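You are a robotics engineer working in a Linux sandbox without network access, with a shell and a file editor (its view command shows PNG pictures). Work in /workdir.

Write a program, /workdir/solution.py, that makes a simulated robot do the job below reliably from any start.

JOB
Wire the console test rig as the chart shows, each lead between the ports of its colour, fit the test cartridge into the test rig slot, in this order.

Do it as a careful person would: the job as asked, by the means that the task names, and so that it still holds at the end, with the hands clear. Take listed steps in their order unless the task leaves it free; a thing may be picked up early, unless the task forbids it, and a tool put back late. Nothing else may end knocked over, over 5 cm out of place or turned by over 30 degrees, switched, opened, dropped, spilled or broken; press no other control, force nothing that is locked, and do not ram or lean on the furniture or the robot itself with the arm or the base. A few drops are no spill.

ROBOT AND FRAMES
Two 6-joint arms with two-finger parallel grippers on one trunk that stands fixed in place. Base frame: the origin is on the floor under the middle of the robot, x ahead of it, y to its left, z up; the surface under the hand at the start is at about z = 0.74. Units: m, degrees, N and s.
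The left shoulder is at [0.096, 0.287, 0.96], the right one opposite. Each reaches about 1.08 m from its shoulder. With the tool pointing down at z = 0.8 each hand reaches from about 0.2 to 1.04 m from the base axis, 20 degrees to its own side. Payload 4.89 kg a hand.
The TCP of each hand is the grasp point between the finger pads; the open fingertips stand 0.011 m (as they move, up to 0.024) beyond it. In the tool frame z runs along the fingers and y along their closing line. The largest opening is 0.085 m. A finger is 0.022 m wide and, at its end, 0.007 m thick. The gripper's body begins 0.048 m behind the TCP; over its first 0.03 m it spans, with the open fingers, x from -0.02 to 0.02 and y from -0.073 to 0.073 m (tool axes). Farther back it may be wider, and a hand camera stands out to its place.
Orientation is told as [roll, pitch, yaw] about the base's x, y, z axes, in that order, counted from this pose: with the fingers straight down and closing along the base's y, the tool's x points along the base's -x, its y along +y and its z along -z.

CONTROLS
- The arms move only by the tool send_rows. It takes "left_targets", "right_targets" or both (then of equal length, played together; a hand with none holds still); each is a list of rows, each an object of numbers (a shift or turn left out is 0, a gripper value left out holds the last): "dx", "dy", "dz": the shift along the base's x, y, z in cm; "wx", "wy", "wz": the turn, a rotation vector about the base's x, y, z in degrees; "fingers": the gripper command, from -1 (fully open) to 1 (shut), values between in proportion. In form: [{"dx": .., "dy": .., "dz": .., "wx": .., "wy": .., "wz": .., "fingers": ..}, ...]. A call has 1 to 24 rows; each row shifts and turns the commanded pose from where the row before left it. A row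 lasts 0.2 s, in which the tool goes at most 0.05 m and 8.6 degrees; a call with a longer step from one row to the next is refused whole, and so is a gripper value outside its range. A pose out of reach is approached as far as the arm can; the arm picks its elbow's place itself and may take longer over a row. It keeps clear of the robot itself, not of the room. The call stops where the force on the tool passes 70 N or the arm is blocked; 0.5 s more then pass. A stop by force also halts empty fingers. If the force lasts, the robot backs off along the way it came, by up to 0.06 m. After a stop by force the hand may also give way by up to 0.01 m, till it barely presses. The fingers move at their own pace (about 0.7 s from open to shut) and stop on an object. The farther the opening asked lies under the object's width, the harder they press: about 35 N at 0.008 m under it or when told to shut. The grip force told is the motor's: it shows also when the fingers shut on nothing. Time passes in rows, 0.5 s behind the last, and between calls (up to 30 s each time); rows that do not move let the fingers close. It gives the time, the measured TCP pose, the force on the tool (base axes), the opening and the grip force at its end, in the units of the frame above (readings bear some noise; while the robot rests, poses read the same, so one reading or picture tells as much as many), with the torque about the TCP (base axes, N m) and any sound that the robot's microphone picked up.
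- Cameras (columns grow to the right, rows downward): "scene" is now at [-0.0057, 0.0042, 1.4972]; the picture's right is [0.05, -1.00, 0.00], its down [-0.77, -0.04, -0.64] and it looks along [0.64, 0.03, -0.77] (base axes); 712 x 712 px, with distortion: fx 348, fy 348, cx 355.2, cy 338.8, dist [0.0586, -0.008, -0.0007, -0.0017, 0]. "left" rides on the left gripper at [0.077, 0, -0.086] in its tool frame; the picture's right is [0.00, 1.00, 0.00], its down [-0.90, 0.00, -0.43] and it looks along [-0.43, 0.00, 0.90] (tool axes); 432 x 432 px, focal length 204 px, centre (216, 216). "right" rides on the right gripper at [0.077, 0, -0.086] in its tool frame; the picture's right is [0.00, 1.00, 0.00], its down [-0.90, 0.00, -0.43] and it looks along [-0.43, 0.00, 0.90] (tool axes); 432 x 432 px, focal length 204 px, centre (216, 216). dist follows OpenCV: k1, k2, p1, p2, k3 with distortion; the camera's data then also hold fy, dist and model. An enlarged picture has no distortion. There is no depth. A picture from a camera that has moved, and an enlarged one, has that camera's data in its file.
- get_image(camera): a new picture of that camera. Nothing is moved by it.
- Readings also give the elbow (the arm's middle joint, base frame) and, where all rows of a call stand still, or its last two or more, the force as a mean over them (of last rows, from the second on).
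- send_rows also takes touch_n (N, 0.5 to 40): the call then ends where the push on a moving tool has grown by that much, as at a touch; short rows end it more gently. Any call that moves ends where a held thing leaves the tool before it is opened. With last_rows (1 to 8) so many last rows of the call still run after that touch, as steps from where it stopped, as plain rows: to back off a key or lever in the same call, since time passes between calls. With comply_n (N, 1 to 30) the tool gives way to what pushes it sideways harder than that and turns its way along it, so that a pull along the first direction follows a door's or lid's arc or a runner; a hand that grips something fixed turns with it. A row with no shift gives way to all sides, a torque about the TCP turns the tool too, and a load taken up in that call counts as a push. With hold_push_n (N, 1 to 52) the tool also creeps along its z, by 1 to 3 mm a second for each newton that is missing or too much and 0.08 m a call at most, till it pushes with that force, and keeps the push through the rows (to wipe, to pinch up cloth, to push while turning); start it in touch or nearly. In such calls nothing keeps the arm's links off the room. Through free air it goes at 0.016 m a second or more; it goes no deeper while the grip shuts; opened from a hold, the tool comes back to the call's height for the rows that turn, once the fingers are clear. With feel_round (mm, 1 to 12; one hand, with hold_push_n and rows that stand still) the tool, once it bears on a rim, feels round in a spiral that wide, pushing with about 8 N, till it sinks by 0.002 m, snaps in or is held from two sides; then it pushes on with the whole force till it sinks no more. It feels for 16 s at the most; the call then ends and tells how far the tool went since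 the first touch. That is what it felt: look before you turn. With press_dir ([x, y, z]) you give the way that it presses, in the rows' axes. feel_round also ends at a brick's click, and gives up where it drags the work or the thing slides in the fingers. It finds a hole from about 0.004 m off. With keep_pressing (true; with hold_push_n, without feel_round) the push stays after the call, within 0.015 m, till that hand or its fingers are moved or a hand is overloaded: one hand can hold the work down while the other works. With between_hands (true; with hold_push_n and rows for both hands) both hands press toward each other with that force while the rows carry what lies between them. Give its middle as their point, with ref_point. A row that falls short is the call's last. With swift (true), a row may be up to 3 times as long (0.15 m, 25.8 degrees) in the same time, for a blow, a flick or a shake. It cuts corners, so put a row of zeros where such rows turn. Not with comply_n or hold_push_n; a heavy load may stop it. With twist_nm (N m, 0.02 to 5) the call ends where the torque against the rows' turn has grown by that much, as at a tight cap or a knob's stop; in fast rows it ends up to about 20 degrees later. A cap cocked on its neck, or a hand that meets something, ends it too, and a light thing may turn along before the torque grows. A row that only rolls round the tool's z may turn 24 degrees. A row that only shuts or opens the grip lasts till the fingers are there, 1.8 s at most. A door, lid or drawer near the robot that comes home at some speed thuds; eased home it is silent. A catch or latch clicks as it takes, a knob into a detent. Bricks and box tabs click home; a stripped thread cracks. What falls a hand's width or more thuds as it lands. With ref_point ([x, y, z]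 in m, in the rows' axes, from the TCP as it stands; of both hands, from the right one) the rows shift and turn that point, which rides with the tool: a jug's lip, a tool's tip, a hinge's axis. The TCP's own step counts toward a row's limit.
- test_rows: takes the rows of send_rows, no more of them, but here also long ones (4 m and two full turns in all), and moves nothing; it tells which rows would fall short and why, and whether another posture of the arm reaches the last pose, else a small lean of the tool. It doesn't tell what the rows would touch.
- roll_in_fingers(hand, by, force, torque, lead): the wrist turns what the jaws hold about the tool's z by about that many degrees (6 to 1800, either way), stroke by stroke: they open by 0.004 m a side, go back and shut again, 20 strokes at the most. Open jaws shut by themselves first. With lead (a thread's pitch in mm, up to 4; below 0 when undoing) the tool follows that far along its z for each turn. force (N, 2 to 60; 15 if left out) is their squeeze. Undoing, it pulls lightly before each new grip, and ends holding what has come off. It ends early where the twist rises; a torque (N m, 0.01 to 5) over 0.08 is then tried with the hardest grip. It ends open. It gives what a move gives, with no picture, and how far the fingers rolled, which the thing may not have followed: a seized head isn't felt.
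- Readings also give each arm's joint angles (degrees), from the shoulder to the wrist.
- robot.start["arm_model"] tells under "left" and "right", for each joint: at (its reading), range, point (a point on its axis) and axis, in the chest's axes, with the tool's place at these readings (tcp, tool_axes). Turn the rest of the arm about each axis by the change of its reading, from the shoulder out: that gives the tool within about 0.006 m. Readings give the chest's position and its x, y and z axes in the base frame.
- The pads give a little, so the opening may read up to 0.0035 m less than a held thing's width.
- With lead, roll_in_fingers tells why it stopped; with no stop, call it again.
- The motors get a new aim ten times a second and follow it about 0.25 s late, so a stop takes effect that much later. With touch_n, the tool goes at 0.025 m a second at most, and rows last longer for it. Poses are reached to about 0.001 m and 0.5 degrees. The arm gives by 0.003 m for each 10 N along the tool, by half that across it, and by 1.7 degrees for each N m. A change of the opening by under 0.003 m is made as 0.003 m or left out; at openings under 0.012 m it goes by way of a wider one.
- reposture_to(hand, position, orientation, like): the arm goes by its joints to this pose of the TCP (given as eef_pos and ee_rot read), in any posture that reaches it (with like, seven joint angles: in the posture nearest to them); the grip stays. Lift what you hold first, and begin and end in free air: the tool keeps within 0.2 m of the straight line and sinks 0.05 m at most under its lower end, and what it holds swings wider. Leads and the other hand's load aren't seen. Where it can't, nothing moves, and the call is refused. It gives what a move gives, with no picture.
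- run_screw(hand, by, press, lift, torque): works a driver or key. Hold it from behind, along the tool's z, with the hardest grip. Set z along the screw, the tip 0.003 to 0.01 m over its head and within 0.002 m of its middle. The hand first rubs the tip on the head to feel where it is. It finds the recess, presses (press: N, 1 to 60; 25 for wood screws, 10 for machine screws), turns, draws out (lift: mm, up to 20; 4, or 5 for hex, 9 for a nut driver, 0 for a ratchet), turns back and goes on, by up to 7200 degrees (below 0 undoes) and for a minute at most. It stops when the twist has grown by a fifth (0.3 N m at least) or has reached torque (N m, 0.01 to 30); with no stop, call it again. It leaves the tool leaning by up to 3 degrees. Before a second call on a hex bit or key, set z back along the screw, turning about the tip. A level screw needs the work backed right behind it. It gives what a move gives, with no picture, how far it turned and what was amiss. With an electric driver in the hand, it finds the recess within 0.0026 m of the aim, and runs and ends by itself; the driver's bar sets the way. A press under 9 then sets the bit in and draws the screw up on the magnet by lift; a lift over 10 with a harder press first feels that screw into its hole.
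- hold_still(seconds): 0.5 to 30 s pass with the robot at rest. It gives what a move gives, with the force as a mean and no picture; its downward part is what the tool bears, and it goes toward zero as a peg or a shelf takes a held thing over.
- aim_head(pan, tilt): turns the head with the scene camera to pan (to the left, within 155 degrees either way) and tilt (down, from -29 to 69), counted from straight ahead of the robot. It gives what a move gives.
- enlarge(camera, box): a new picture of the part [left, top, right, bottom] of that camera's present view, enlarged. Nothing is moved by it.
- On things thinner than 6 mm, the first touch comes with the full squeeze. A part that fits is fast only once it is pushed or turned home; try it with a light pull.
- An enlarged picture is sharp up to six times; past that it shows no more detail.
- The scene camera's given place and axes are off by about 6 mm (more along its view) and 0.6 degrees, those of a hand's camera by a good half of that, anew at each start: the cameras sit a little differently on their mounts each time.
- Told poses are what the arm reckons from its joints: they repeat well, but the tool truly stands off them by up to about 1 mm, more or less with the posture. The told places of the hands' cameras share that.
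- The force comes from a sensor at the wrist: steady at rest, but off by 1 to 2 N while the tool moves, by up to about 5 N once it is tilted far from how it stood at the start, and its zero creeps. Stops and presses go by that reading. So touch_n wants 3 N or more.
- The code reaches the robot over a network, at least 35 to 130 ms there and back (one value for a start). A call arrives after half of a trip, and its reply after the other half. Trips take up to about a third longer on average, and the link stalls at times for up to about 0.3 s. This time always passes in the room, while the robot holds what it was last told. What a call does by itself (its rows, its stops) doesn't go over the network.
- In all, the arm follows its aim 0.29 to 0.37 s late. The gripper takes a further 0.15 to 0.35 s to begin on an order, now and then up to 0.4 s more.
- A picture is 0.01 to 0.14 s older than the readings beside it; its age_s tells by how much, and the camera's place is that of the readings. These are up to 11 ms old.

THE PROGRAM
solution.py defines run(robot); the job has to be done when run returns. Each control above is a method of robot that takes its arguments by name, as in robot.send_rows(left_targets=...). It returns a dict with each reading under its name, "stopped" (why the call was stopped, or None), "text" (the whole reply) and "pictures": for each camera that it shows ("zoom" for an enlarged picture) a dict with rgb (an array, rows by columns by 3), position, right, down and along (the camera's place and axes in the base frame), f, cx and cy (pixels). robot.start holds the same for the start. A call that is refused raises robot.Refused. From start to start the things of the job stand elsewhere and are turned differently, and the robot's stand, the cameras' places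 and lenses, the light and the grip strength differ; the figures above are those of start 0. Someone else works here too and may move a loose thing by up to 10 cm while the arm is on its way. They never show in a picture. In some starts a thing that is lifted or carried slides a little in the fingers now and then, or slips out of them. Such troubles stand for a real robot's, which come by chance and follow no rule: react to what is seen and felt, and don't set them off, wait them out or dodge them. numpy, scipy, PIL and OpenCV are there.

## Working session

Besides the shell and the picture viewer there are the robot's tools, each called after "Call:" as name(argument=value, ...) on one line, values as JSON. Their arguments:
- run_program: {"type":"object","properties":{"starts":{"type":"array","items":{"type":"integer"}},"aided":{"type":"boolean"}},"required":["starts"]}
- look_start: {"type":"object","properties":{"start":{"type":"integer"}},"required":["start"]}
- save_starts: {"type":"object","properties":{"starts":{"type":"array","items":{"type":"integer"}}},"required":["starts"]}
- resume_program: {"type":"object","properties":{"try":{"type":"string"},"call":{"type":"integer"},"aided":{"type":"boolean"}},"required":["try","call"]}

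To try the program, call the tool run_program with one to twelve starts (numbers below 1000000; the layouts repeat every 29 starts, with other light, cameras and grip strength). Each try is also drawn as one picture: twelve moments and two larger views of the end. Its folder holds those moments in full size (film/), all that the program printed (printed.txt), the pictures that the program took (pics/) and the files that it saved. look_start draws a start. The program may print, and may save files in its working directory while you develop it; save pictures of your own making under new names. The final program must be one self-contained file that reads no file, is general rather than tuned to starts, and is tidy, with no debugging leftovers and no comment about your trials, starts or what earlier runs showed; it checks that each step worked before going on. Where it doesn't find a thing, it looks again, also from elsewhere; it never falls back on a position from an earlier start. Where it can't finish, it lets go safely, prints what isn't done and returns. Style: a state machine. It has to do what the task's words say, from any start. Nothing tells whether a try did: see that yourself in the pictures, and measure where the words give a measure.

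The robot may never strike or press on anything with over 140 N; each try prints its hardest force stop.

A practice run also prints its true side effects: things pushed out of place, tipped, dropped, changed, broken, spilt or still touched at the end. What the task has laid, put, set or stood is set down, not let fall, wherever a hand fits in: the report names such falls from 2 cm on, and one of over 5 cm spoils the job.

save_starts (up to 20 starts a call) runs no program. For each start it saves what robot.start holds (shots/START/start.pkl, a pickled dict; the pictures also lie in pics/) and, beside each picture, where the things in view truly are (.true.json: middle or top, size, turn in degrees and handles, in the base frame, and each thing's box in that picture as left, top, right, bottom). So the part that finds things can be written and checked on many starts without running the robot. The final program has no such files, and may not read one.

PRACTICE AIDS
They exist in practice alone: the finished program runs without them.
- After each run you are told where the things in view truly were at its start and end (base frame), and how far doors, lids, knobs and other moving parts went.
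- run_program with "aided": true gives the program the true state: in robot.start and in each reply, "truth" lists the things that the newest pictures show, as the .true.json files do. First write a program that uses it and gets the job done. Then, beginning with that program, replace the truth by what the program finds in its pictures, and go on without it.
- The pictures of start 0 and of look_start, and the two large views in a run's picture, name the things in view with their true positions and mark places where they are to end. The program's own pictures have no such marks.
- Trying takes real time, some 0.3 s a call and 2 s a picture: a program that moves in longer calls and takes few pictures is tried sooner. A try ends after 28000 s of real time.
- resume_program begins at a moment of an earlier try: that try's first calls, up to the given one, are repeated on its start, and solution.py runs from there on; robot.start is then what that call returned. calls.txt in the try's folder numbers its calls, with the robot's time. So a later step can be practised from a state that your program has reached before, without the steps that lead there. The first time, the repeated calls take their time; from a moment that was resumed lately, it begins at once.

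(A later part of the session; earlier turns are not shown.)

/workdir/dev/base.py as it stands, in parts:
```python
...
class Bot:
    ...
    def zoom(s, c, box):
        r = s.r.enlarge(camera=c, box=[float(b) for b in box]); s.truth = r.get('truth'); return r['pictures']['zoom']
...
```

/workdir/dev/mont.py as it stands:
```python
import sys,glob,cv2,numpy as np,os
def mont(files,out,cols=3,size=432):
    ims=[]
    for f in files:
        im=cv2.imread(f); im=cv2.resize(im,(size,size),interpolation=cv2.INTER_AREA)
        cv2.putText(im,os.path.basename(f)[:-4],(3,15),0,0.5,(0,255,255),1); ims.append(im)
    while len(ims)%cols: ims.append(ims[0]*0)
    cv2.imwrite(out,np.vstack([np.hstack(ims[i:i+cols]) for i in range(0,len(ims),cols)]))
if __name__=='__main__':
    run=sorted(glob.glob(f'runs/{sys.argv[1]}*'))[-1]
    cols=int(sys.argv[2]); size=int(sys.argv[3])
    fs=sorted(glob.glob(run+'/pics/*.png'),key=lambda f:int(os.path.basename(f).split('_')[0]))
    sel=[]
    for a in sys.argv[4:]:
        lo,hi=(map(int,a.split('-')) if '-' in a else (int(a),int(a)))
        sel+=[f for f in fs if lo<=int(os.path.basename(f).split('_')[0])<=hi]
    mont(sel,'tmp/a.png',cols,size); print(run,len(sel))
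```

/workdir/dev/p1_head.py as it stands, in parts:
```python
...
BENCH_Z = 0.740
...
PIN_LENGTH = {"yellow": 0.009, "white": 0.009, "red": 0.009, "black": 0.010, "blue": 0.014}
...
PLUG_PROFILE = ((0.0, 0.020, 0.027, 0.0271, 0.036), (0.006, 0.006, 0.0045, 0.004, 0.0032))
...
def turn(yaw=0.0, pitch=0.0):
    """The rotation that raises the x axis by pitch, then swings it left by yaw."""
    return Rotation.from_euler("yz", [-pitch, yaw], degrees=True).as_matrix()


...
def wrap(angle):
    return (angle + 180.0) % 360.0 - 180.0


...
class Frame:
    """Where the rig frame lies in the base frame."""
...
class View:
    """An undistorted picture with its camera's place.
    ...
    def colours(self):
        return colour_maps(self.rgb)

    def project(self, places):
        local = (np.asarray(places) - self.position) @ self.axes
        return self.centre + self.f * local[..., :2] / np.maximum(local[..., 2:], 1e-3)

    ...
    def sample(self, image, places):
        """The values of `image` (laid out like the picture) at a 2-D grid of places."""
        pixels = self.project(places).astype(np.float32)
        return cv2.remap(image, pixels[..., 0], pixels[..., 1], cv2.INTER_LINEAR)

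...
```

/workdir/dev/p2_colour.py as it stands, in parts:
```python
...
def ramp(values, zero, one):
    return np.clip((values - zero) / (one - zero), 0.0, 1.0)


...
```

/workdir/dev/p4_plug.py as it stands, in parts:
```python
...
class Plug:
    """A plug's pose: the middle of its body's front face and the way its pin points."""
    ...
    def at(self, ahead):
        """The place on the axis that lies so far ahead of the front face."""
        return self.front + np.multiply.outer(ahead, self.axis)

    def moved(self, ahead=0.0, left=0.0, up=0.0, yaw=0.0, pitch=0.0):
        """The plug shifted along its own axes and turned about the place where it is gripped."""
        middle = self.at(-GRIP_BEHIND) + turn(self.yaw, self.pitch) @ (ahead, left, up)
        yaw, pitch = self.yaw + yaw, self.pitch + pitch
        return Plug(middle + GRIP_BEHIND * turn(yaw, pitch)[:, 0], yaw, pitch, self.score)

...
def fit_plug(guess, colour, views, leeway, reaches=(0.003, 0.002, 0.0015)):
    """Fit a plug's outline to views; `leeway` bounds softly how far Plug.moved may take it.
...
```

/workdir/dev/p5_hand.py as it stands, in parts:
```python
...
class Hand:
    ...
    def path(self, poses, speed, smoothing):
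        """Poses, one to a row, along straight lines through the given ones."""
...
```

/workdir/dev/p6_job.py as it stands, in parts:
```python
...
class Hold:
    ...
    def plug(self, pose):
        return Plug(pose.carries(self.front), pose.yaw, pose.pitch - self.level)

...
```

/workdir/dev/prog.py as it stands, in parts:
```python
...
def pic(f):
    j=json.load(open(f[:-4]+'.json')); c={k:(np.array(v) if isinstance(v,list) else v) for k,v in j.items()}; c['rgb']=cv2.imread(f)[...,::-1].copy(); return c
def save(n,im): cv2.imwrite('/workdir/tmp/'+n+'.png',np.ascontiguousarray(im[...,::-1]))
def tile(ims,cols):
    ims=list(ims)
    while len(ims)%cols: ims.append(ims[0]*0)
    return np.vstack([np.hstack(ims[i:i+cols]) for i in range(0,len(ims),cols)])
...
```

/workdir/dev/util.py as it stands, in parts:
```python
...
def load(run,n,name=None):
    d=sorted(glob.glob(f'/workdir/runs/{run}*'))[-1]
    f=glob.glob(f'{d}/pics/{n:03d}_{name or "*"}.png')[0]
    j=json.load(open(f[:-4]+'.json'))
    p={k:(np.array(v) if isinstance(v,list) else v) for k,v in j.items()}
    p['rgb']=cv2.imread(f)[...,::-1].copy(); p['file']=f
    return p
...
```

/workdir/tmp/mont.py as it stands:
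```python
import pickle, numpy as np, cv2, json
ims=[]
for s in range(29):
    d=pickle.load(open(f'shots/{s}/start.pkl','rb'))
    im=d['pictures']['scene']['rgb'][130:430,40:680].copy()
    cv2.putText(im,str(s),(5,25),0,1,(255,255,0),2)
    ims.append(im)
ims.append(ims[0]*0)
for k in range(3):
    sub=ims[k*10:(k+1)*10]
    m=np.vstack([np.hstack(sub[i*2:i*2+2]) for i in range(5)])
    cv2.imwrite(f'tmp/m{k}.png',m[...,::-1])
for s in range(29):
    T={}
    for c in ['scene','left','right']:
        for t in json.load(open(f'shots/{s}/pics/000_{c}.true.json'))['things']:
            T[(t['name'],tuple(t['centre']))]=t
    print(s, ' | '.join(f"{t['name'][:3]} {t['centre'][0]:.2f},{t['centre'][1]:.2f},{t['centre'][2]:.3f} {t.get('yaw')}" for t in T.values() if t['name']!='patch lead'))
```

```bash
cd /workdir; python3 - <<'E'
import pickle
R,T=pickle.load(open('runs/011_start3/out.pkl','rb'))
for n,name,t in T:
    if n in (71,72,73,164,186): print(n,name,t[:1500]); print()
E
sed -n '70,74p' runs/011_start3/calls.txt | cut -c1-400; ls runs/011_start3/pics | head -30
```

```text
71 send_rows time_s: 114.5
left_eef_pos: [0.4198, 0.5499, 1.1206]
left_ee_rot: [-0.1, 0.0, 0.2]
left_force: [-0.5, -0.3, -0.7]
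left_ft_torque: [0.02, -0.06, 0.01]
left_gripper_width: 0.0241
left_grip_force: 0.1
left_joint angles: [-40.4, -18.3, 0.0, 108.4, 90.0, 89.9, -40.2]
left_elbow: [-0.0369, 0.3281, 1.364]
right_eef_pos: [0.5889, -0.1265, 0.7999]
right_ee_rot: [0.0, -16.4, 1.3]
right_force: [-0.9, -0.6, 0.8]
right_ft_torque: [0.04, -0.08, 0.01]
right_gripper_width: 0.0123
right_grip_force: 34.1
right_joint angles: [18.2, 29.8, 0.0, 115.9, 161.4, 94.7, 16.2]
right_elbow: [0.259, -0.347, 1.329]
right joints allow a turn about the tool's z of: [160.0, -190.0]
chest position: [0.0001, -0.0001, 0.9601]
chest axes: [[1.0, 0.0, -0.0001], [0.0, 1.0, 0.0], [0.0001, 0.0, 1.0]]
head pan, tilt: [-3.4, 52.8]

72 send_rows time_s: 116.8
left_eef_pos: [0.4199, 0.5499, 1.1205]
left_ee_rot: [-0.1, 0.0, 0.2]
left_force: [-0.4, -0.5, -0.2]
left_ft_torque: [0.05, -0.05, 0.0]
left_gripper_width: 0.0241
left_grip_force: 0.1
left_joint angles: [-40.4, -18.3, 0.0, 108.4, 90.0, 89.9, -40.2]
left_elbow: [-0.0369, 0.3281, 1.364]
right_eef_pos: [0.5974, -0.1264, 0.7998]
right_ee_rot: [-0.4, -15.7, 1.7]
right_force: [-0.4, -0.5, 0.4]
right_ft_torque: [0.03, 0.04, 0.0]
right_gripper_width: 0.012
right_grip_force: 33.7
right_joint angles: [17.9, 30.4, 0.0, 114.1, 159.5, 94.7, 15.7]
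right_elbow: [0.2631, -0.347, 1.3268]
right joints allow a turn about the tool's z of: [160.0, -190.0]
chest position: [0.0001, -0.0001, 0.9601]
chest axes: [[1.0, 0.0, -0.0001], [0.0, 1.0, 0.0], [0.0001, 0.0, 1.0]]
head pan, tilt: [-3.4, 52.8]
stopped in row 9 (right hand): the force on the tool changed by as much as was asked; the commanded pose now lies on the row's line, as far along as the tool got

73 send_rows time_s: 118.7
left_eef_pos: [0.4198, 0.5499, 1.1206]
left_ee_rot: [-0.1, 0.0, 0.2]
left_force: [-0.3, -0.6, 0.1]
left_ft_torque: [0.07, -0.04, 0.0]
left_gripper_width: 0.0241
left_grip_force: 0.0
left_joint angles: [-40.4, -18.3, 0.0, 108.4, 90.0, 89.9, -40.2]
left_elbow: [-0.0369, 0.3281, 1.364]
right_eef_pos: [0.5791, -0.1261, 0.8309]
right_ee_rot: [0.1, -16.2, 1.5]
right_force: [0.4, -0.7, 0.5]
right_ft_torque: [0.09, 0.07, 0.01]
right_gripper_width: 0.012
right_grip_force: 34.2
right_joint angles: [18.4, 25.3, 0.0, 116.4, 157.3, 94.6, 16.3]
right_elbow: [0.23, -0.3559, 1.3441]
right joints allow a turn about the tool's z of: [150.0, -190.0]
chest position: [-0.0, -0.0001, 0.9601]
chest axes: [[1.0, 0.0, 0.0], [0.0, 1.0, 0.0], [0.0, 0.0, 1.0]]
head pan, tilt: [-3.4, 52.8]

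164 send_rows time_s: 258.8
left_eef_pos: [0.4199, 0.5499, 1.1205]
left_ee_rot: [-0.1, 0.0, 0.2]
left_force: [-0.5, 0.2, -0.2]
left_ft_torque: [-0.04, -0.09, 0.01]
left_gripper_width: 0.0241
left_grip_force: 0.1
left_joint angles: [-40.4, -18.3, 0.0, 108.4, 90.0, 89.9, -40.2]
left_elbow: [-0.0369, 0.328, 1.3639]
right_eef_pos: [0.5993, -0.1265, 0.8001]
right_ee_rot: [0.0, -15.7, 1.6]
right_force: [1.9, 0.3, 1.4]
right_ft_torque: [-0.02, 0.07, 0.01]
right_gripper_width: 0.0123
right_grip_force: 33.8
right_joint angles: [17.7, 30.5, 0.0, 114.0, 159.7, 94.3, 15.5]
right_elbow: [0.263, -0.3481, 1.326]
right joints allow a turn about the tool's z of: [160.0, -190.0]
chest position: [0.0002, -0.0001, 0.9601]
chest axes: [[1.0, 0.0, -0.0001], [0.0, 1.0, 0.0], [0.0001, 0.0, 1.0]]
head pan, tilt: [-3.4, 52.8]
stopped in row 9 (right hand): the force on the tool changed by as much as was asked; the commanded pose now lies on the row's line, as far along as the tool got

186 send_rows time_s: 293.5
left_eef_pos: [0.42, 0.5499, 1.1205]
left_ee_rot: [-0.1, 0.0, 0.2]
left_force: [-0.7, -0.1, -0.2]
left_ft_torque: [0.02, -0.12, -0.01]
left_gripper_width: 0.0241
left_grip_force: 0.0
left_joint angles: [-40.4, -18.3, 0.0, 108.4, 90.0, 89.9, -40.2]
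left_elbow: [-0.0369, 0.328, 1.3639]
right_eef_pos: [0.6004, -0.1264, 0.8008]
right_ee_rot: [-0.1, -19.0, 1.5]
right_force: [7.5, -0.5, 0.2]
right_ft_torque: [0.11, 0.02, 0.03]
right_gripper_width: 0.0123
right_grip_force: 34.1
right_joint angles: [18.1, 30.8, 0.0, 115.6, 164.7, 95.4, 15.8]
right_elbow: [0.265, -0.346, 1.3251]
right joints allow a turn about the tool's z of: [160.0, -190.0]
chest position: [0.0002, -0.0001, 0.9601]
chest axes: [[1.0, 0.0, -0.0002], [0.0, 1.0, 0.0], [0.0002, 0.0, 1.0]]
head pan, tilt: [-3.4, 52.8]
heard: snap
stopped in row 9 (right hand): the force on the tool changed by as much as was asked; the commanded pose now lies on the row's line, as far along as the tool got

70 113.3 s send_rows
71 114.5 s send_rows
72 116.8 s send_rows
73 118.7 s send_rows
74 121.2 s send_rows
000_left.json
000_left.png
000_right.json
000_right.png
000_scene.json
000_scene.png
003_scene.json
003_scene.png
004_zoom.json
004_zoom.png
006_zoom.json
006_zoom.png
009_zoom.json
009_zoom.png
011_zoom.json
011_zoom.png
014_zoom.json
014_zoom.png
016_zoom.json
016_zoom.png
022_zoom.json
022_zoom.png
024_zoom.json
024_zoom.png
026_zoom.json
026_zoom.png
029_zoom.json
029_zoom.png
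031_zoom.json
031_zoom.png
```

```bash
cd /workdir; grep -h calib runs/011_start*/log.txt | grep -v "==" | cut -c1-120 | head -50; awk '$1>=263 && $1<=284' runs/011_start3/log.txt | cut -c1-200; awk '$1>=218 && $1<=228' runs/011_start21/log.txt | cut -c1-250
```

```text
 14  22.6 calib left [0.784  0.0238 0.0011] -0.53 [ 0.1 -0.1  0.2  2.9 -1.4 -3.3] 12 [0.2 0.3]
 26  47.1 calib right [ 0.7833  0.0242 -0.0002] -0.72 [-3.8  1.8  2.5  1.9  2.6 -0.4] 14 [0.1 0.1]
112 195.8 calib left [0.7832 0.0233 0.0004] -0.9 [ 0.5  0.1  0.9  6.1 -5.6 -2.3] 12 [ 0.4 11.5]
124 218.9 calib right [0.7823 0.0245 0.0001] -0.44 [-4.4  0.4  2.2 -2.6  9.2 -3.2] 12 [ 0.5 12.3]
 14  20.7 calib left [ 0.5863 -0.0056 -0.0004] -1.55 [ 1.7  2.2  1.4 -3.8 -1.7  1.8] 16 [0.1 0.2]
 26  42.7 calib right [ 0.5868 -0.0052  0.0011] -1.59 [-0.1 -1.   0.3  4.7 -2.1 -0.1] 14 [0.1 0.2]
138 232.6 calib left [ 0.5859 -0.0057 -0.0026] -1.63 [ 0.4 -0.5  3.  -6.1  2.5  3.2] 16 [ 0.7 11.6]
150 255.1 calib right [ 0.5859 -0.0049 -0.0013] -1.3 [-0.1 -3.4  1.5  3.8  0.5 -2.3] 15 [ 0.3 12.3]
193 324.3 calib left [ 0.5858 -0.0058 -0.0028] -1.62 [ 0.3 -0.5  2.8 -6.   3.3  2.8] 17 [ 0.6 10.9]
205 347.9 calib right [ 0.5863 -0.0051 -0.0015] -1.46 [-0.2 -3.6  1.7  3.4 -0.7 -0.8] 16 [ 0.4 11.7]
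 14  19.1 calib left [0.6109 0.0539 0.0003] -3.59 [ 4.1  1.  -4.9 -0.4 -2.1 -2.7] 18 [0.2 0.5]
 26  40.0 calib right [0.6114 0.0542 0.0009] -3.56 [-1.6  3.3  4.  -0.5 -0.3 -6.6] 14 [0.1 0.3]
 69 104.8 calib left [ 0.6111  0.0538 -0.0002] -3.49 [ 3.7  0.3 -4.8 -2.  -0.6 -3.3] 17 [0.1 0.3]
 81 125.6 calib right [0.6114 0.054  0.0002] -3.64 [-2.1  2.9  4.3 -0.3  0.  -4.4] 14 [0.1 0.3]
 14  21.4 calib left [ 0.7018  0.0338 -0.    ] -0.29 [-1.5 -2.   1.9  2.8  1.5  2.1] 17 [0.1 0.2]
 26  44.8 calib right [0.702  0.0341 0.0001] -0.17 [ 2.9  0.6 -1.9 -2.   1.2 -4. ] 15 [0.  0.3]
 69 115.0 calib left [ 0.7019  0.034  -0.0008] -0.15 [-1.6 -2.7  2.2  2.6  3.   0.1] 18 [0.1 0.2]
 81 137.3 calib right [0.7021 0.0342 0.0013] -0.17 [ 3.1  1.3 -2.5 -3.   0.4 -4.4] 15 [0.1 0.2]
191 314.8 calib left [ 0.7019  0.0337 -0.002 ] -0.29 [-2.2 -4.3  3.3 -0.1  3.9  1. ] 17 [ 0.6 11.4]
203 338.0 calib right [ 0.7001  0.0345 -0.0008] 1.03 [  1.2  -0.3  -1.4  -2.4  16.1 -16.3] 14 [1.2 9.5]
217 359.1 calib left [ 0.7016  0.034  -0.0021] -0.28 [-1.3 -4.7  3.  -0.5  2.8 -0.2] 17 [ 0.6 11.6]
229 383.1 calib right [ 0.6994  0.0345 -0.0007] 1.67 [ -0.6  -0.3  -1.3  -2.7  26.3 -22. ] 14 [0.9 8.1]
 14  21.5 calib left [ 0.5635 -0.062  -0.0005] 1.21 [ 0.1  0.7  5.3 -1.7  4.   0.3] 18 [0.1 0.2]
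 26  43.0 calib right [ 0.5635 -0.0597 -0.0007] 1.5 [ 3.6 -2.  -0.8  7.4 -2.8  4. ] 15 [0.1 0.3]
112 182.8 calib left [ 0.5634 -0.0622 -0.0022] 1.13 [ 0.4 -0.8  6.6 -1.4  1.1 -0.4] 16 [ 0.3 11.9]
124 204.3 calib right [ 0.5635 -0.06   -0.0003] 1.63 [ 3.6 -2.  -0.9  6.2 -3.1  1.6] 15 [ 0.3 12.9]
 14  21.4 calib left [ 0.7586  0.1035 -0.0001] -0.5 [ 3.3 -0.8  5.7  0.1 10.8 -1.3] 16 [0.2 0.3]
 26  45.6 calib right [0.759  0.1046 0.0012] -0.56 [ 1.   0.1 -2.3  1.9 -1.5 -0.4] 16 [0.1 0.2]
 69 114.5 calib left [ 0.758   0.1033 -0.0005] -0.6 [ 3.3 -0.8  5.8  2.1  9.5 -0.5] 18 [0.1 0.3]
 81 137.0 calib right [ 0.7588  0.1046 -0.0002] -0.41 [ 0.9 -1.1 -1.8  2.7  1.  -1.8] 16 [0.1 0.4]
 14  21.8 calib left [ 0.6193 -0.0547 -0.0009] 1.25 [-3.  -0.3  2.5  3.3  6.6  3.8] 17 [0.1 0.3]
 26  43.5 calib right [ 0.6189 -0.055   0.0001] 1.36 [ 2.7 -0.1 -2.4  1.3  1.4 -8.6] 15 [0.1 0.2]
224 361.0 calib left [ 0.6189 -0.055  -0.0022] 1.13 [-3.2 -1.9  3.2  1.4  6.1  4.3] 17 [ 0.5 11.6]
236 383.2 calib right [ 0.6185 -0.0544 -0.0025] 1.47 [  3.3  -2.7  -0.8   0.5   1.5 -10.3] 16 [ 0.2 11.9]
 14  21.2 calib left [ 0.5933 -0.0548  0.0003] -6.08 [ 2.8 -2.2 -2.9 -5.2  1.4  2.2] 18 [0.1 0.2]
 26  43.6 calib right [ 0.5931 -0.054   0.0004] -6.06 [-1.8 -0.2  5.3 -0.8 -4.  -1.9] 15 [0.1 0.3]
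122 195.5 calib left [ 0.5932 -0.055  -0.0001] -6.05 [ 2.8 -2.3 -2.5 -4.4  1.   1.4] 18 [0.1 0.2]
134 217.7 calib right [ 0.593  -0.054   0.0001] -5.96 [-2.4  0.3  5.4  2.7 -0.9 -2.8] 15 [ 0.1 11.7]
175 276.9 calib left [ 0.5935 -0.0548  0.    ] -6.04 [ 2.9 -2.2 -2.6 -4.6  1.6  1.2] 18 [0.1 0.3]
187 299.2 calib right [ 0.593  -0.0541  0.0007] -6.17 [-2.3  0.9  5.3  3.  -2.  -0.2] 15 [ 0.1 11.3]
228 357.4 calib left [ 0.5935 -0.0549  0.0002] -5.93 [ 2.5 -2.  -2.7 -4.6  2.8  0.2] 18 [0.1 0.3]
240 379.3 calib right [ 0.5932 -0.0541  0.0004] -6.09 [-2.3  0.6  5.4  2.8 -1.6 -1.1] 15 [ 0.1 11. ]
263 427.0 heard snap
263 427.0 pushed True [ 0.8  0.7 -0.7] [-2.5 -0.5 -0.2]
263 427.0 == release_plug red right
265 429.8 == choose_lead red right
265 429.8 == find_plug red right
267 432.2 found ['(-0.055,-0.181,0.7460 y-63 p-0.0 s1.06) room 30'] None
267 432.2 == take_plug red right
269 436.0 close (-0.054,-0.182,0.7464 y-63 p12.7 s1.06) 1.0 0.92 err[ 1.  -1.2 -2.6] dyaw 0.2 truepitch -2
271 438.2 settle [ 0.1 -0.6 -0. ] [-0.  -0.  -0.2]
273 442.0 gripped err[ 1.  -1.2 -2.6] dyaw 0.2 truepitch -2 room 30 off [0.1 0.4 2.4] w 0.0123 hold [-13.3   0.   29.8] 10.0
274 443.5 == check_hold red right
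276 445.1 inhand moved [ 0.5 -0.9  0.3] p 0.6 (0.5) 1.0 0.62 err[ 0.7 -0.  -2.5] dyaw 5.2 truepitch -15 w 0.0123 port -0.1168 1.0
276 445.1 == sight_port red right
278 448.1 port None
280 450.0 port [-0.3  0.4  0. ]
280 450.0 == push_plug red right
282 453.4 settle [ 0.   0.9 -0.6] [ 0.  -0.2  0. ]
284 456.7 pushed False [-5.4  0.7  0.6] [-0.5 -0.2 -0.1]
218 353.4 port [-1.5  0.   0. ]
218 353.4 == push_plug black left
220 356.6 settle [-1.2 -0.5 -0.8] [-0.  -0.2 -0.1]
222 360.0 pushed False [-4.8  0.9 -0.6] [-1.2  2.5 -1.6]
223 361.9 == put_down black left
225 366.0 STOP stopped in row 1 (left hand): the force on the tool passed its limit at 70 N (the readings are from after the stop); the commanded pose is now the measured one
227 369.0 == choose_lead black left
227 369.0 == find_plug black left
```

```bash
cd /workdir; python3 - <<'E'
import glob,os
fs=sorted(glob.glob('runs/011_start3/pics/*zoom.png'),key=lambda f:int(os.path.basename(f).split('_')[0]))
print(len(fs),[os.path.basename(f)[:3] for f in fs])
E
ls runs/011_start3/film; python3 -c "
import json;print(json.load(open('runs/011_start3/pics/006_zoom.json')))"; cat shots/0/pics/*scene*.true.json | head -60
```

```text
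127 ['004', '006', '009', '011', '014', '016', '022', '024', '026', '029', '031', '036', '038', '040', '042', '045', '057', '059', '069', '072', '080', '083', '096', '099', '107', '109', '111', '124', '127', '135', '137', '150', '152', '160', '162', '164', '177', '179', '187', '189', '201', '203', '211', '213', '223', '225', '236', '238', '240', '249', '251', '253', '255', '257', '259', '264', '266', '268', '270', '272', '277', '279', '281', '283', '285', '295', '297', '305', '308', '315', '317', '319', '331', '333', '340', '342', '345', '356', '358', '366', '368', '370', '382', '384', '391', '393', '395', '407', '409', '416', '418', '420', '432', '434', '441', '443', '445', '457', '459', '466', '468', '471', '482', '484', '491', '493', '496', '507', '509', '516', '518', '520', '532', '534', '541', '543', '545', '557', '559', '566', '568', '570', '582', '584', '591', '593', '595']
00_0s.png
01_41s.png
02_78s.png
03_117s.png
04_168s.png
05_236s.png
06_346s.png
07_414s.png
08_512s.png
09_602s.png
10_742s.png
11_868s.png
{'position': [0.5251, -0.0391, 1.0199], 'right': [-0.0258, 0.9996, 0.0011], 'down': [0.6351, 0.0155, 0.7723], 'along': [0.772, 0.0206, -0.6353], 'f': 293.6, 'cx': 215.9, 'cy': 311.0, 'age_s': 0.051}
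{"time_s": 0.0, "things": [{"name": "patch lead", "centre": [0.655, 0.533, 0.743], "corners": [[0.598, 0.549, 0.742], [0.596, 0.516, 0.742], [0.727, 0.512, 0.746], [0.727, 0.554, 0.746]], "top_z": 0.746, "box": [170, 304, 201, 341]}, {"name": "power plug", "centre": [0.749, 0.554, 0.746], "size": [0.012, 0.012, 0.046], "yaw": -90.0, "tilt": 90, "foot_top_z": [0.74, 0.752], "box": [185, 294, 192, 305]}, {"name": "power plug", "centre": [0.749, 0.512, 0.746], "size": [0.012, 0.012, 0.046], "yaw": -90.0, "tilt": 90, "foot_top_z": [0.74, 0.752], "box": [199, 294, 205, 305]}, {"name": "patch lead", "centre": [0.656, 0.601, 0.743], "corners": [[0.603, 0.618, 0.742], [0.602, 0.583, 0.742], [0.727, 0.58, 0.746], [0.727, 0.622, 0.746]], "top_z": 0.746, "box": [146, 303, 178, 339]}, {"name": "phono plug", "centre": [0.748, 0.622, 0.746], "size": [0.012, 0.012, 0.045], "yaw": -90.0, "tilt": 90, "foot_top_z": [0.74, 0.752], "box": [162, 293, 169, 304]}, {"name": "phono plug", "centre": [0.748, 0.58, 0.746], "size": [0.012, 0.012, 0.045], "yaw": -90.0, "tilt": 90, "foot_top_z": [0.74, 0.752], "box": [176, 294, 184, 305]}, {"name": "patch lead", "centre": [0.795, 0.581, 0.746], "corners": [[0.766, 0.58, 0.742], [0.805, 0.549, 0.75], [0.831, 0.586, 0.746], [0.781, 0.611, 0.742]], "top_z": 0.754, "box": [173, 281, 196, 297]}, {"name": "phono plug", "centre": [0.848, 0.573, 0.746], "size": [0.012, 0.012, 0.045], "yaw": -125.0, "tilt": 90, "foot_top_z": [0.74, 0.752], "box": [187, 273, 199, 282]}, {"name": "phono plug", "centre": [0.824, 0.539, 0.746], "size": [0.012, 0.012, 0.045], "yaw": -125.0, "tilt": 90, "foot_top_z": [0.74, 0.753], "box": [194, 279, 208, 288]}, {"name": "patch lead", "centre": [0.583, -0.475, 0.743], "corners": [[0.525, -0.485, 0.742], [0.537, -0.515, 0.742], [0.657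, -0.464, 0.746], [0.64, -0.426, 0.746]], "top_z": 0.746, "box": [522, 336, 569, 379]}, {"name": "phono plug", "centre": [0.659, -0.417, 0.746], "size": [0.012, 0.012, 0.045], "yaw": -65.0, "tilt": 90, "foot_top_z": [0.74, 0.752], "box": [512, 329, 523, 342]}, {"name": "phono plug", "centre": [0.677, -0.455, 0.746], "size": [0.012, 0.012, 0.045], "yaw": -65.0, "tilt": 90, "foot_top_z": [0.74, 0.753], "box": [524, 325, 536, 337]}, {"name": "patch lead", "centre": [0.756, -0.552, 0.743], "corners": [[0.698, -0.55, 0.742], [0.707, -0.584, 0.742], [0.831, -0.55, 0.746], [0.818, -0.51, 0.746]], "top_z": 0.746, "box": [536, 294, 574, 330]}, {"name": "monitor plug", "centre": [0.84, -0.502, 0.746], "size": [0.012, 0.012, 0.05], "yaw": -72.0, "tilt": 90, "foot_top_z": [0.74, 0.752], "box": [527, 287, 537, 298]}, {"name": "monitor plug", "centre": [0.854, -0.542, 0.746], "size": [0.012, 0.012, 0.05], "yaw": -72.0, "tilt": 90, "foot_top_z": [0.74, 0.752], "box": [538, 284, 549, 296]}, {"name": "test cartridge", "centre": [0.818, 0.417, 0.785], "size": [0.07, 0.012, 0.062], "yaw": -1.0, "tilt": 0, "foot_top_z": [0.754, 0.816], "box": [228, 261, 243, 292]}]}
```

```bash
cd /workdir; python3 - <<'E'
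import pickle
R,T=pickle.load(open('runs/011_start21/out.pkl','rb'))
for n,name,t in T:
    if 222<=n<=227: print(n,name,' | '.join(l for l in t.split('\n') if l.startswith(('time','left_e','left_f','left_g','left_j','stop','heard','fell')))[:700]); print()
E
python3 dev/mont.py 011_start21 3 500 280-330; ls runs/011_start21/film
```

```text
222 send_rows time_s: 360.0 | left_eef_pos: [0.535, 0.1442, 0.8015] | left_ee_rot: [0.6, -10.9, 1.4] | left_force: [-1.2, 2.5, -1.6] | left_ft_torque: [0.07, 0.09, 0.09] | left_gripper_width: 0.0124 | left_grip_force: 41.0 | left_joint angles: [17.9, 24.6, 0.0, 121.5, 156.1, 94.1, 19.0] | left_elbow: [0.2259, 0.3592, 1.347] | stopped in row 9 (left hand): the force on the tool changed by as much as was asked; the commanded pose now lies on the row's line, as far along as the tool got

223 send_rows time_s: 361.9 | left_eef_pos: [0.5176, 0.1427, 0.833] | left_ee_rot: [0.1, -11.4, 1.5] | left_force: [0.1, 0.1, -1.8] | left_ft_torque: [0.0, -0.01, -0.02] | left_gripper_width: 0.0124 | left_grip_force: 40.7 | left_joint angles: [18.6, 19.1, 0.0, 123.2, 152.9, 93.9, 19.7] | left_elbow: [0.1889, 0.3689, 1.362]

224 send_rows time_s: 364.4 | left_eef_pos: [0.4639, 0.1944, 0.7845] | left_ee_rot: [0.0, -11.6, -43.6] | left_force: [0.5, -0.2, -0.7] | left_ft_torque: [0.01, 0.07, 0.03] | left_gripper_width: 0.0124 | left_grip_force: 40.8 | left_joint angles: [8.7, 18.5, 0.0, 137.4, 165.5, 83.3, -34.4] | left_elbow: [0.1928, 0.3931, 1.3632]

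225 send_rows time_s: 366.0 | left_eef_pos: [0.4627, 0.1946, 0.7662] | left_ee_rot: [-0.1, -11.6, -43.6] | left_force: [0.6, 0.8, -0.1] | left_ft_torque: [-0.13, 0.08, -0.01] | left_gripper_width: 0.0124 | left_grip_force: 40.7 | left_joint angles: [8.7, 21.8, 0.0, 137.9, 169.2, 83.4, -34.4] | left_elbow: [0.2149, 0.389, 1.3549] | stops so far: 1, the hardest at 70 N | stopped in row 1 (left hand): the force on the tool passed its limit at 70 N (the readings are from after the stop); the commanded pose is now the measured one

226 send_rows time_s: 367.5 | left_eef_pos: [0.4627, 0.1947, 0.7664] | left_ee_rot: [-0.1, -11.6, -43.6] | left_force: [0.8, 0.6, -0.7] | left_ft_torque: [-0.11, 0.11, -0.01] | left_gripper_width: 0.0236 | left_grip_force: 0.0 | left_joint angles: [8.7, 21.8, 0.0, 137.9, 169.2, 83.4, -34.4] | left_elbow: [0.2149, 0.389, 1.3549] | stops so far: 1, the hardest at 70 N

227 send_rows time_s: 369.0 | left_eef_pos: [0.4627, 0.1949, 0.8257] | left_ee_rot: [-0.1, -11.5, -43.6] | left_force: [1.3, -0.1, -2.3] | left_ft_torque: [-0.04, 0.15, -0.01] | left_gripper_width: 0.0236 | left_grip_force: 0.1 | left_joint angles: [8.7, 11.2, 0.0, 136.2, 156.9, 83.4, -34.4] | left_elbow: [0.141, 0.401, 1.377] | stops so far: 1, the hardest at 70 N

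runs/011_start21 11
00_0s.png
01_25s.png
02_51s.png
03_76s.png
04_101s.png
05_127s.png
06_176s.png
07_211s.png
08_239s.png
09_296s.png
10_409s.png
11_432s.png
```

```bash
cd /workdir
cat > dev/rec.py <<'E'
from prog import *
def records(prefix,kinds):
    out=[]
    for run in sorted(glob.glob(f'/workdir/runs/{prefix}_start*')):
        if not os.path.exists(run+'/out.pkl'): continue
        R,_=pickle.load(open(run+'/out.pkl','rb'))
        files=sorted(glob.glob(run+'/pics/*zoom.json'),key=lambda f:int(os.path.basename(f).split('_')[0]))
        pos=np.array([json.load(open(f))['position'] for f in files]); last=0
        def view(v,start):
            d=np.linalg.norm(pos-v['position'],axis=1); d[:start]+=1
            i=int(np.argmin(d)); w=View(pic(files[i][:-5]+'.png'),Frame(*v['frame']),v['mount']); w.file=files[i]; return w,i
        for r in R:
            if r['kind'] not in kinds: continue
            r['view'],last=view(r['view'],last); last+=1
            if 'over' in r: r['over'],_=view(r['over'],0)
            r['run']=os.path.basename(run); out.append(r)
    return out
def true_near(r,guess):
    best=None
    for f,y,p in r['truth']:
        t=Plug(f,y,p); L=0.036-PIN_LENGTH[r['colour']]
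        if abs(wrap(y-guess.yaw))>90 and not r.get('fixed'): t=Plug(t.at(-L),wrap(y+180),-p)
        if best is None or np.linalg.norm(t.front-guess.front)<np.linalg.norm(best.front-guess.front): best=t
    return best
E
cd dev; python3 - <<'E'
from rec import *
R=records('011',['inhand'])
print(len(R))
seen={};ims=[]
for r in R:
    g=Plug(*r['guess']); t=true_near(r,g)
    key=(r['colour'],round(t.pitch/7))
    if key in seen: continue
    seen[key]=1
    im=r['view'].rgb.copy(); cv2.putText(im,f"{r['run'][4:]} {t.pitch}",(3,15),0,0.5,(255,255,0),1); ims.append(im)
save('a',tile(ims[:12],4)); print(len(ims))
E
```

```text
82
12
```

View /workdir/tmp/a.png

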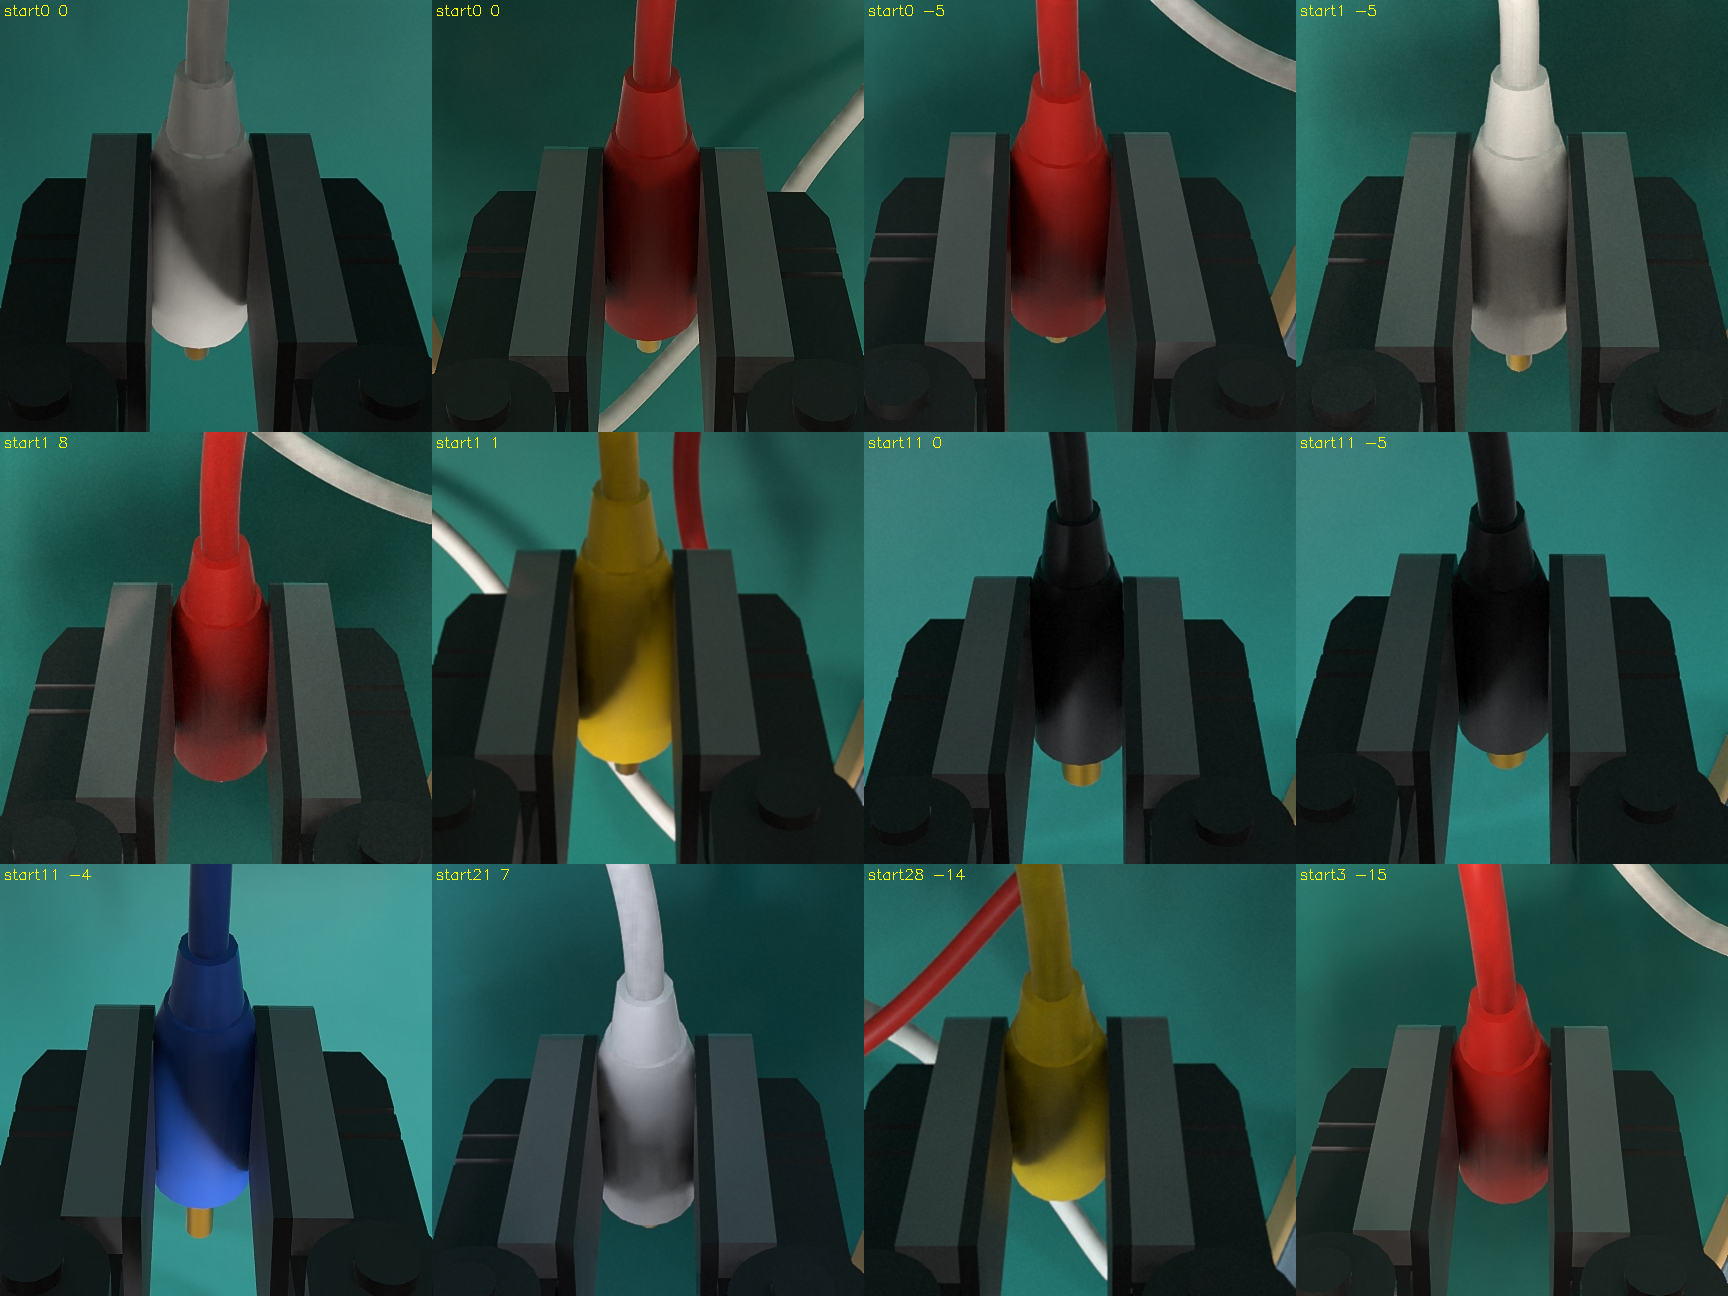

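```bash
cd /workdir/dev; sed -i 's/t=Plug(t.at(-L),wrap(y+180),-p)/c=t.at(-L\/2); t=Plug(c,wrap(y+180),p); t.front=t.at(L\/2)/' rec.py
cat > t4.py <<'E'
from rec import *
R=records('011',['inhand'])
STEP=0.0002
seen=set()
for r in R:
    g=Plug(*r['guess']); v=r['view']; c=r['colour']
    p,_,_=fit_plug(g,c,[v],(0.002,0.001,0.0005,1.0,2.0))
    m=v.colours[c] if c not in('white','black') else v.colours['white']+v.colours['black']
    ahead=np.arange(-0.05,0.015,0.001); left=np.arange(-0.005,0.00501,STEP)
    w=v.sample(m,p.at(ahead)[:,None]+np.outer(left,turn(p.yaw)[:,1])).sum(axis=1)*STEP*1000
    if (r['run'],c) in seen: continue
    seen.add((r['run'],c))
    print(r['run'][9:].ljust(2),c[:3],' '.join(f'{x:.1f}' for x in w[4:24]),'|',' '.join(f'{x:.0f}' for x in w[48:]))
E
python3 t4.py
```

```text
0  whi 0.0 4.2 4.1 4.2 4.1 4.1 4.0 4.1 4.1 5.6 6.1 6.4 6.7 6.9 7.2 7.4 7.8 8.7 9.4 9.9 | 10 10 10 10 10 10 10 10 8 5 1 1 0 0 0 0 0
0  red 3.9 3.9 3.9 3.8 3.8 3.9 3.8 3.9 4.5 5.7 6.0 6.2 6.4 6.7 7.0 7.2 7.9 8.7 9.2 9.8 | 9 10 10 10 10 10 10 9 8 5 0 0 0 0 0 0 0
1  whi 3.8 3.8 3.8 3.8 3.8 3.9 5.1 5.7 6.0 6.2 6.5 6.7 6.9 7.1 7.9 8.5 9.0 9.7 10.2 10.2 | 10 10 10 10 10 10 10 10 10 9 8 6 3 1 1 0 0
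1  red 0.0 0.0 3.9 3.9 3.9 3.9 3.9 3.9 3.9 5.3 5.8 6.0 6.2 6.5 6.7 7.0 7.4 8.3 9.0 9.6 | 10 10 10 10 10 10 10 9 8 5 0 0 0 0 0 0 0
1  yel 0.0 0.0 3.5 3.5 3.5 3.6 3.6 3.5 4.8 5.5 5.6 5.6 6.2 6.5 6.7 7.0 7.7 8.5 9.0 9.5 | 10 10 10 10 10 10 10 10 8 5 2 1 0 0 0 0 0
11 whi 0.0 1.3 4.1 4.1 4.1 4.1 4.1 4.1 4.1 5.2 6.0 6.3 6.5 6.8 7.0 7.3 7.6 8.4 9.1 9.8 | 10 10 10 10 10 10 10 10 8 6 3 1 1 0 0 0 0
11 red 3.8 3.8 3.8 3.9 3.9 3.8 3.8 3.8 5.0 5.9 6.0 6.2 6.4 6.7 6.9 7.2 8.3 8.9 9.5 10.1 | 9 9 10 10 10 10 10 9 7 5 0 0 0 0 0 0 0
11 yel 4.0 3.9 4.0 3.9 3.9 3.9 3.9 3.8 4.0 5.6 6.1 6.3 6.6 6.8 7.1 7.4 7.9 8.7 9.3 10.1 | 10 10 10 10 10 10 10 10 8 5 2 2 0 0 0 0 0
11 bla 3.7 3.7 3.7 3.7 3.7 3.7 3.7 3.7 4.2 4.1 4.3 5.9 6.1 6.4 6.5 6.8 7.2 7.3 7.5 8.4 | 10 10 10 10 10 10 10 10 8 6 3 0 0 0 0 1 0
11 blu 3.7 3.7 3.7 3.8 3.7 3.7 3.8 3.8 4.3 5.4 5.9 6.0 6.2 6.5 6.8 7.0 7.6 8.4 8.9 9.7 | 10 10 10 10 10 10 10 10 9 8 6 0 0 0 0 0 0
2  whi 0.0 4.1 4.0 4.0 4.1 4.1 4.1 4.1 5.4 6.0 6.3 6.5 6.8 7.1 7.3 7.6 8.4 9.0 9.6 10.1 | 10 10 10 10 10 10 10 10 8 5 1 1 1 0 0 0 0
2  red 3.9 3.9 3.9 3.9 3.8 3.9 3.8 3.8 4.8 5.7 5.9 6.1 6.3 6.6 6.9 7.2 8.0 8.8 9.5 10.0 | 9 10 10 10 10 10 10 10 8 6 2 0 0 0 0 0 0
21 whi 4.0 4.0 4.0 4.0 4.0 4.0 4.0 4.0 5.0 5.9 6.3 6.6 6.8 7.1 7.3 7.5 8.3 9.0 9.4 10.0 | 10 10 10 10 10 10 10 10 8 6 3 2 1 0 0 0 0
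21 red 3.6 3.6 3.6 3.6 3.7 4.9 5.5 5.8 6.0 6.2 6.4 6.7 7.0 7.6 8.4 9.0 9.7 10.2 10.2 10.2 | 10 10 10 10 10 10 10 10 9 8 6 3 0 0 0 0 0
21 bla 0.0 0.0 3.6 3.6 3.6 3.6 3.6 3.6 4.0 3.9 5.1 5.9 6.1 6.3 6.5 6.8 7.4 7.6 7.3 8.6 | 10 10 10 10 10 10 10 10 8 6 5 1 1 1 1 2 0
28 whi 4.1 4.1 4.1 4.0 4.1 4.1 4.1 4.1 4.4 5.7 6.2 6.4 6.7 6.9 7.2 7.4 8.0 8.7 9.3 10.0 | 10 10 10 10 10 10 10 10 8 6 3 1 1 0 0 0 0
28 red 3.9 3.8 3.9 3.8 3.8 3.8 3.8 3.8 4.9 5.6 6.0 6.2 6.4 6.7 7.0 7.3 8.0 8.8 9.5 10.0 | 10 10 10 10 10 10 10 9 8 5 0 0 0 0 0 0 0
28 yel 3.9 3.9 4.0 3.9 3.9 3.9 4.0 4.1 5.2 5.7 6.1 6.3 6.5 6.8 7.2 7.8 8.5 9.2 9.8 10.2 | 10 10 10 10 10 10 10 10 10 10 10 10 9 8 7 5 0
3  whi 4.0 4.0 4.0 4.0 4.0 4.0 4.1 5.5 6.0 6.3 6.5 6.7 7.0 7.2 7.5 8.4 8.9 9.3 9.8 10.2 | 10 10 10 10 10 10 10 10 10 8 6 3 1 1 0 0 0
3  red 3.9 3.9 3.9 3.8 3.9 3.8 3.8 3.8 3.9 5.3 5.9 6.1 6.3 6.6 6.9 7.2 7.7 8.6 9.3 9.9 | 10 10 10 10 10 10 10 9 8 6 0 0 0 0 0 0 0
9  blu 3.7 3.7 3.8 3.7 3.8 3.7 3.8 3.7 3.9 5.3 5.8 6.0 6.2 6.5 6.7 7.0 7.9 8.6 9.0 9.7 | 10 10 10 10 10 10 10 10 10 9 7 4 0 0 0 0 0
```

```bash
cd /workdir/dev; cat > t4.py <<'E'
from rec import *
R=records('011',['inhand','close'])
STEP=0.0002; NECK=0.0025
def find_ends(view,colour,plug):
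    m=view.colours[colour] if colour not in('white','black') else view.colours['white']+view.colours['black']
    ahead,left=np.arange(-275,110)*STEP,np.arange(-25,26)*STEP
    w=view.sample(m,plug.at(ahead)[:,None]+np.outer(left,turn(plug.yaw)[:,1])).sum(axis=1)*STEP
    gains=np.cumsum(ramp(w,2*NECK-0.0008,2*NECK+0.0008)-0.5)
    mid=185
    return view.project(plug.at(ahead[[gains[:mid].argmin(),mid+gains[mid:].argmax()]]+STEP/2))
def ends(p,L):
    return p.front+np.array([[-L,0,-np.sqrt(0.003**2-NECK**2)],[0,0,np.sqrt(0.006**2-NECK**2)]])@turn(p.yaw,p.pitch).T
def resting(p):
    b=np.array(PLUG_PROFILE[0]); r=np.array(PLUG_PROFILE[1])
    low=(p.at(-b)[:,2]-r*np.cos(np.radians(p.pitch))).min()
    return Plug(p.front+(BENCH_Z-low)*Z,p.yaw,p.pitch)
res={}
for r in R:
    g=Plug(*r['guess']); v=r['view']; c=r['colour']; t=true_near(r,g)
    if r['kind']=='close':
        p,_,_=fit_plug(g,c,[v],(0.003,0.002,0.0001,4.0,0.1)); fix=resting
    else:
        p,_,_=fit_plug(g,c,[v],(0.002,0.001,0.0005,1.0,2.0)); p=p.moved(up=(t.at(-.015)-p.at(-.015))[2]); fix=lambda q:q
    px=find_ends(v,c,p); L=0.036
    f=least_squares(lambda x:(v.project(ends(fix(p.moved(ahead=x[0]/1000,pitch=x[1])),L))-px).ravel(),[0,0])
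    q=fix(p.moved(ahead=f.x[0]/1000,pitch=f.x[1]))
    res.setdefault((r['kind'],c),[]).append((t.pitch,q.pitch-t.pitch,*((q.front-t.front)@turn(q.yaw)*1000)))
for k,v in sorted(res.items()):
    v=np.array(v); print(k,len(v),'mean',v.mean(0)[1:].round(1),'sd',v.std(0)[1:].round(1)); print('   ',' '.join(f'{a:.0f}:{b:+.1f}' for a,b in v[:,:2]))
E
python3 t4.py
```

```text
('close', 'black') 12 mean [-4.1  1.2 -0.4 -0.7] sd [0.6 0.3 0.4 1. ]
    0:-3.9 0:-3.7 0:-4.2 0:-4.3 0:-3.6 0:-4.9 -5:-5.2 -6:-4.7 -5:-3.4 7:-3.8 1:-3.4 -6:-4.5
('close', 'blue') 6 mean [ 1.1  1.4 -0.1  0.7] sd [0.3 0.3 0.4 0.2]
    0:+1.6 0:+1.4 0:+1.3 0:+0.8 0:+1.0 0:+0.6
('close', 'red') 34 mean [ 0.9 -0.   0.1 -1.3] sd [0.5 1.1 1.4 1.2]
    0:+0.5 2:+0.7 0:+0.6 0:+0.8 0:+0.3 0:+0.7 7:-0.0 0:+0.9 0:+0.4 0:+0.6 0:+0.8 7:+0.2 0:+0.3 0:+0.3 0:+0.7 0:+0.3 -2:+1.5 0:+1.0 5:+1.6 7:+0.1 0:+0.2 0:+1.1 -2:+0.7 -7:+1.4 -7:+1.4 -10:+1.3 -8:+1.7 -9:+1.5 -10:+1.8 -9:+0.7 -10:+1.3 -13:+1.6 -11:+1.2 -12:+1.6
('close', 'white') 27 mean [ 3.2  0.7 -0.5  1.1] sd [0.6 0.8 1.2 0.9]
    0:+3.0 0:+3.2 0:+3.2 0:+2.6 7:+4.8 0:+2.4 -3:+2.5 -7:+3.5 -7:+3.5 7:+3.8 0:+2.9 0:+2.0 7:+3.2 7:+3.6 0:+3.7 6:+3.4 0:+2.4 -4:+3.8 6:+4.3 4:+3.9 0:+3.3 0:+2.8 0:+2.4 0:+2.5 0:+3.0 0:+2.5 0:+3.0
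('close', 'yellow') 7 mean [ 2.5  0.  -0.8 -0.2] sd [0.7 0.5 0.5 1. ]
    0:+3.4 0:+2.7 0:+3.6 0:+1.5 0:+1.8 0:+2.1 0:+2.2
('inhand', 'black') 7 mean [-4.2  2.3 -0.4 -1.4] sd [0.9 1.8 0.7 0.3]
    0:-3.9 -5:-4.2 -4:-3.5 -5:-3.3 3:-3.2 3:-5.7 -3:-5.4
('inhand', 'blue') 7 mean [ 0.9  1.5 -0.   0.2] sd [0.6 0.7 1.1 0.1]
    -4:-0.1 -5:+1.2 -4:+0.4 -5:+1.1 -5:+0.6 -5:+1.9 -6:+1.4
('inhand', 'red') 35 mean [-0.5 -1.5  0.1 -0.1] sd [1.  1.7 1.1 0.3]
    0:+1.6 2:+0.2 -5:+1.2 0:+1.7 0:-0.5 1:-2.7 3:-2.2 -8:-0.4 -8:-0.2 -5:-0.4 1:-0.7 0:+0.4 1:-0.8 1:+0.0 1:-1.2 1:-0.5 -6:+0.5 -2:+0.4 0:+0.1 5:+0.0 3:+0.2 0:-1.3 0:-2.5 -15:-0.6 -8:-1.4 -11:-1.2 -8:-0.9 -7:-1.1 -8:-1.5 -10:-0.5 -9:-0.6 -15:-1.2 -11:-0.5 -12:-0.7 -12:-0.7
('inhand', 'white') 27 mean [ 1.9  1.3 -0.4  0.4] sd [0.8 0.9 0.9 0.2]
    0:+2.1 0:+2.4 1:+2.2 -1:+2.2 5:+3.5 0:+2.6 -3:+0.3 -3:+0.7 -5:+0.7 4:+2.2 1:+1.5 1:+1.9 7:+3.6 2:+2.2 0:+1.1 -7:+1.3 2:+1.4 -3:+1.7 6:+0.6 3:+1.9 0:+1.9 0:+2.3 0:+1.4 0:+2.4 0:+2.0 -1:+2.6 0:+1.9
('inhand', 'yellow') 6 mean [-0.3 -0.7 -1.1 -0. ] sd [1.3 1.7 0.9 0.4]
    1:-2.7 0:-1.5 1:+0.5 1:+0.8 -14:+0.4 0:+0.6
```

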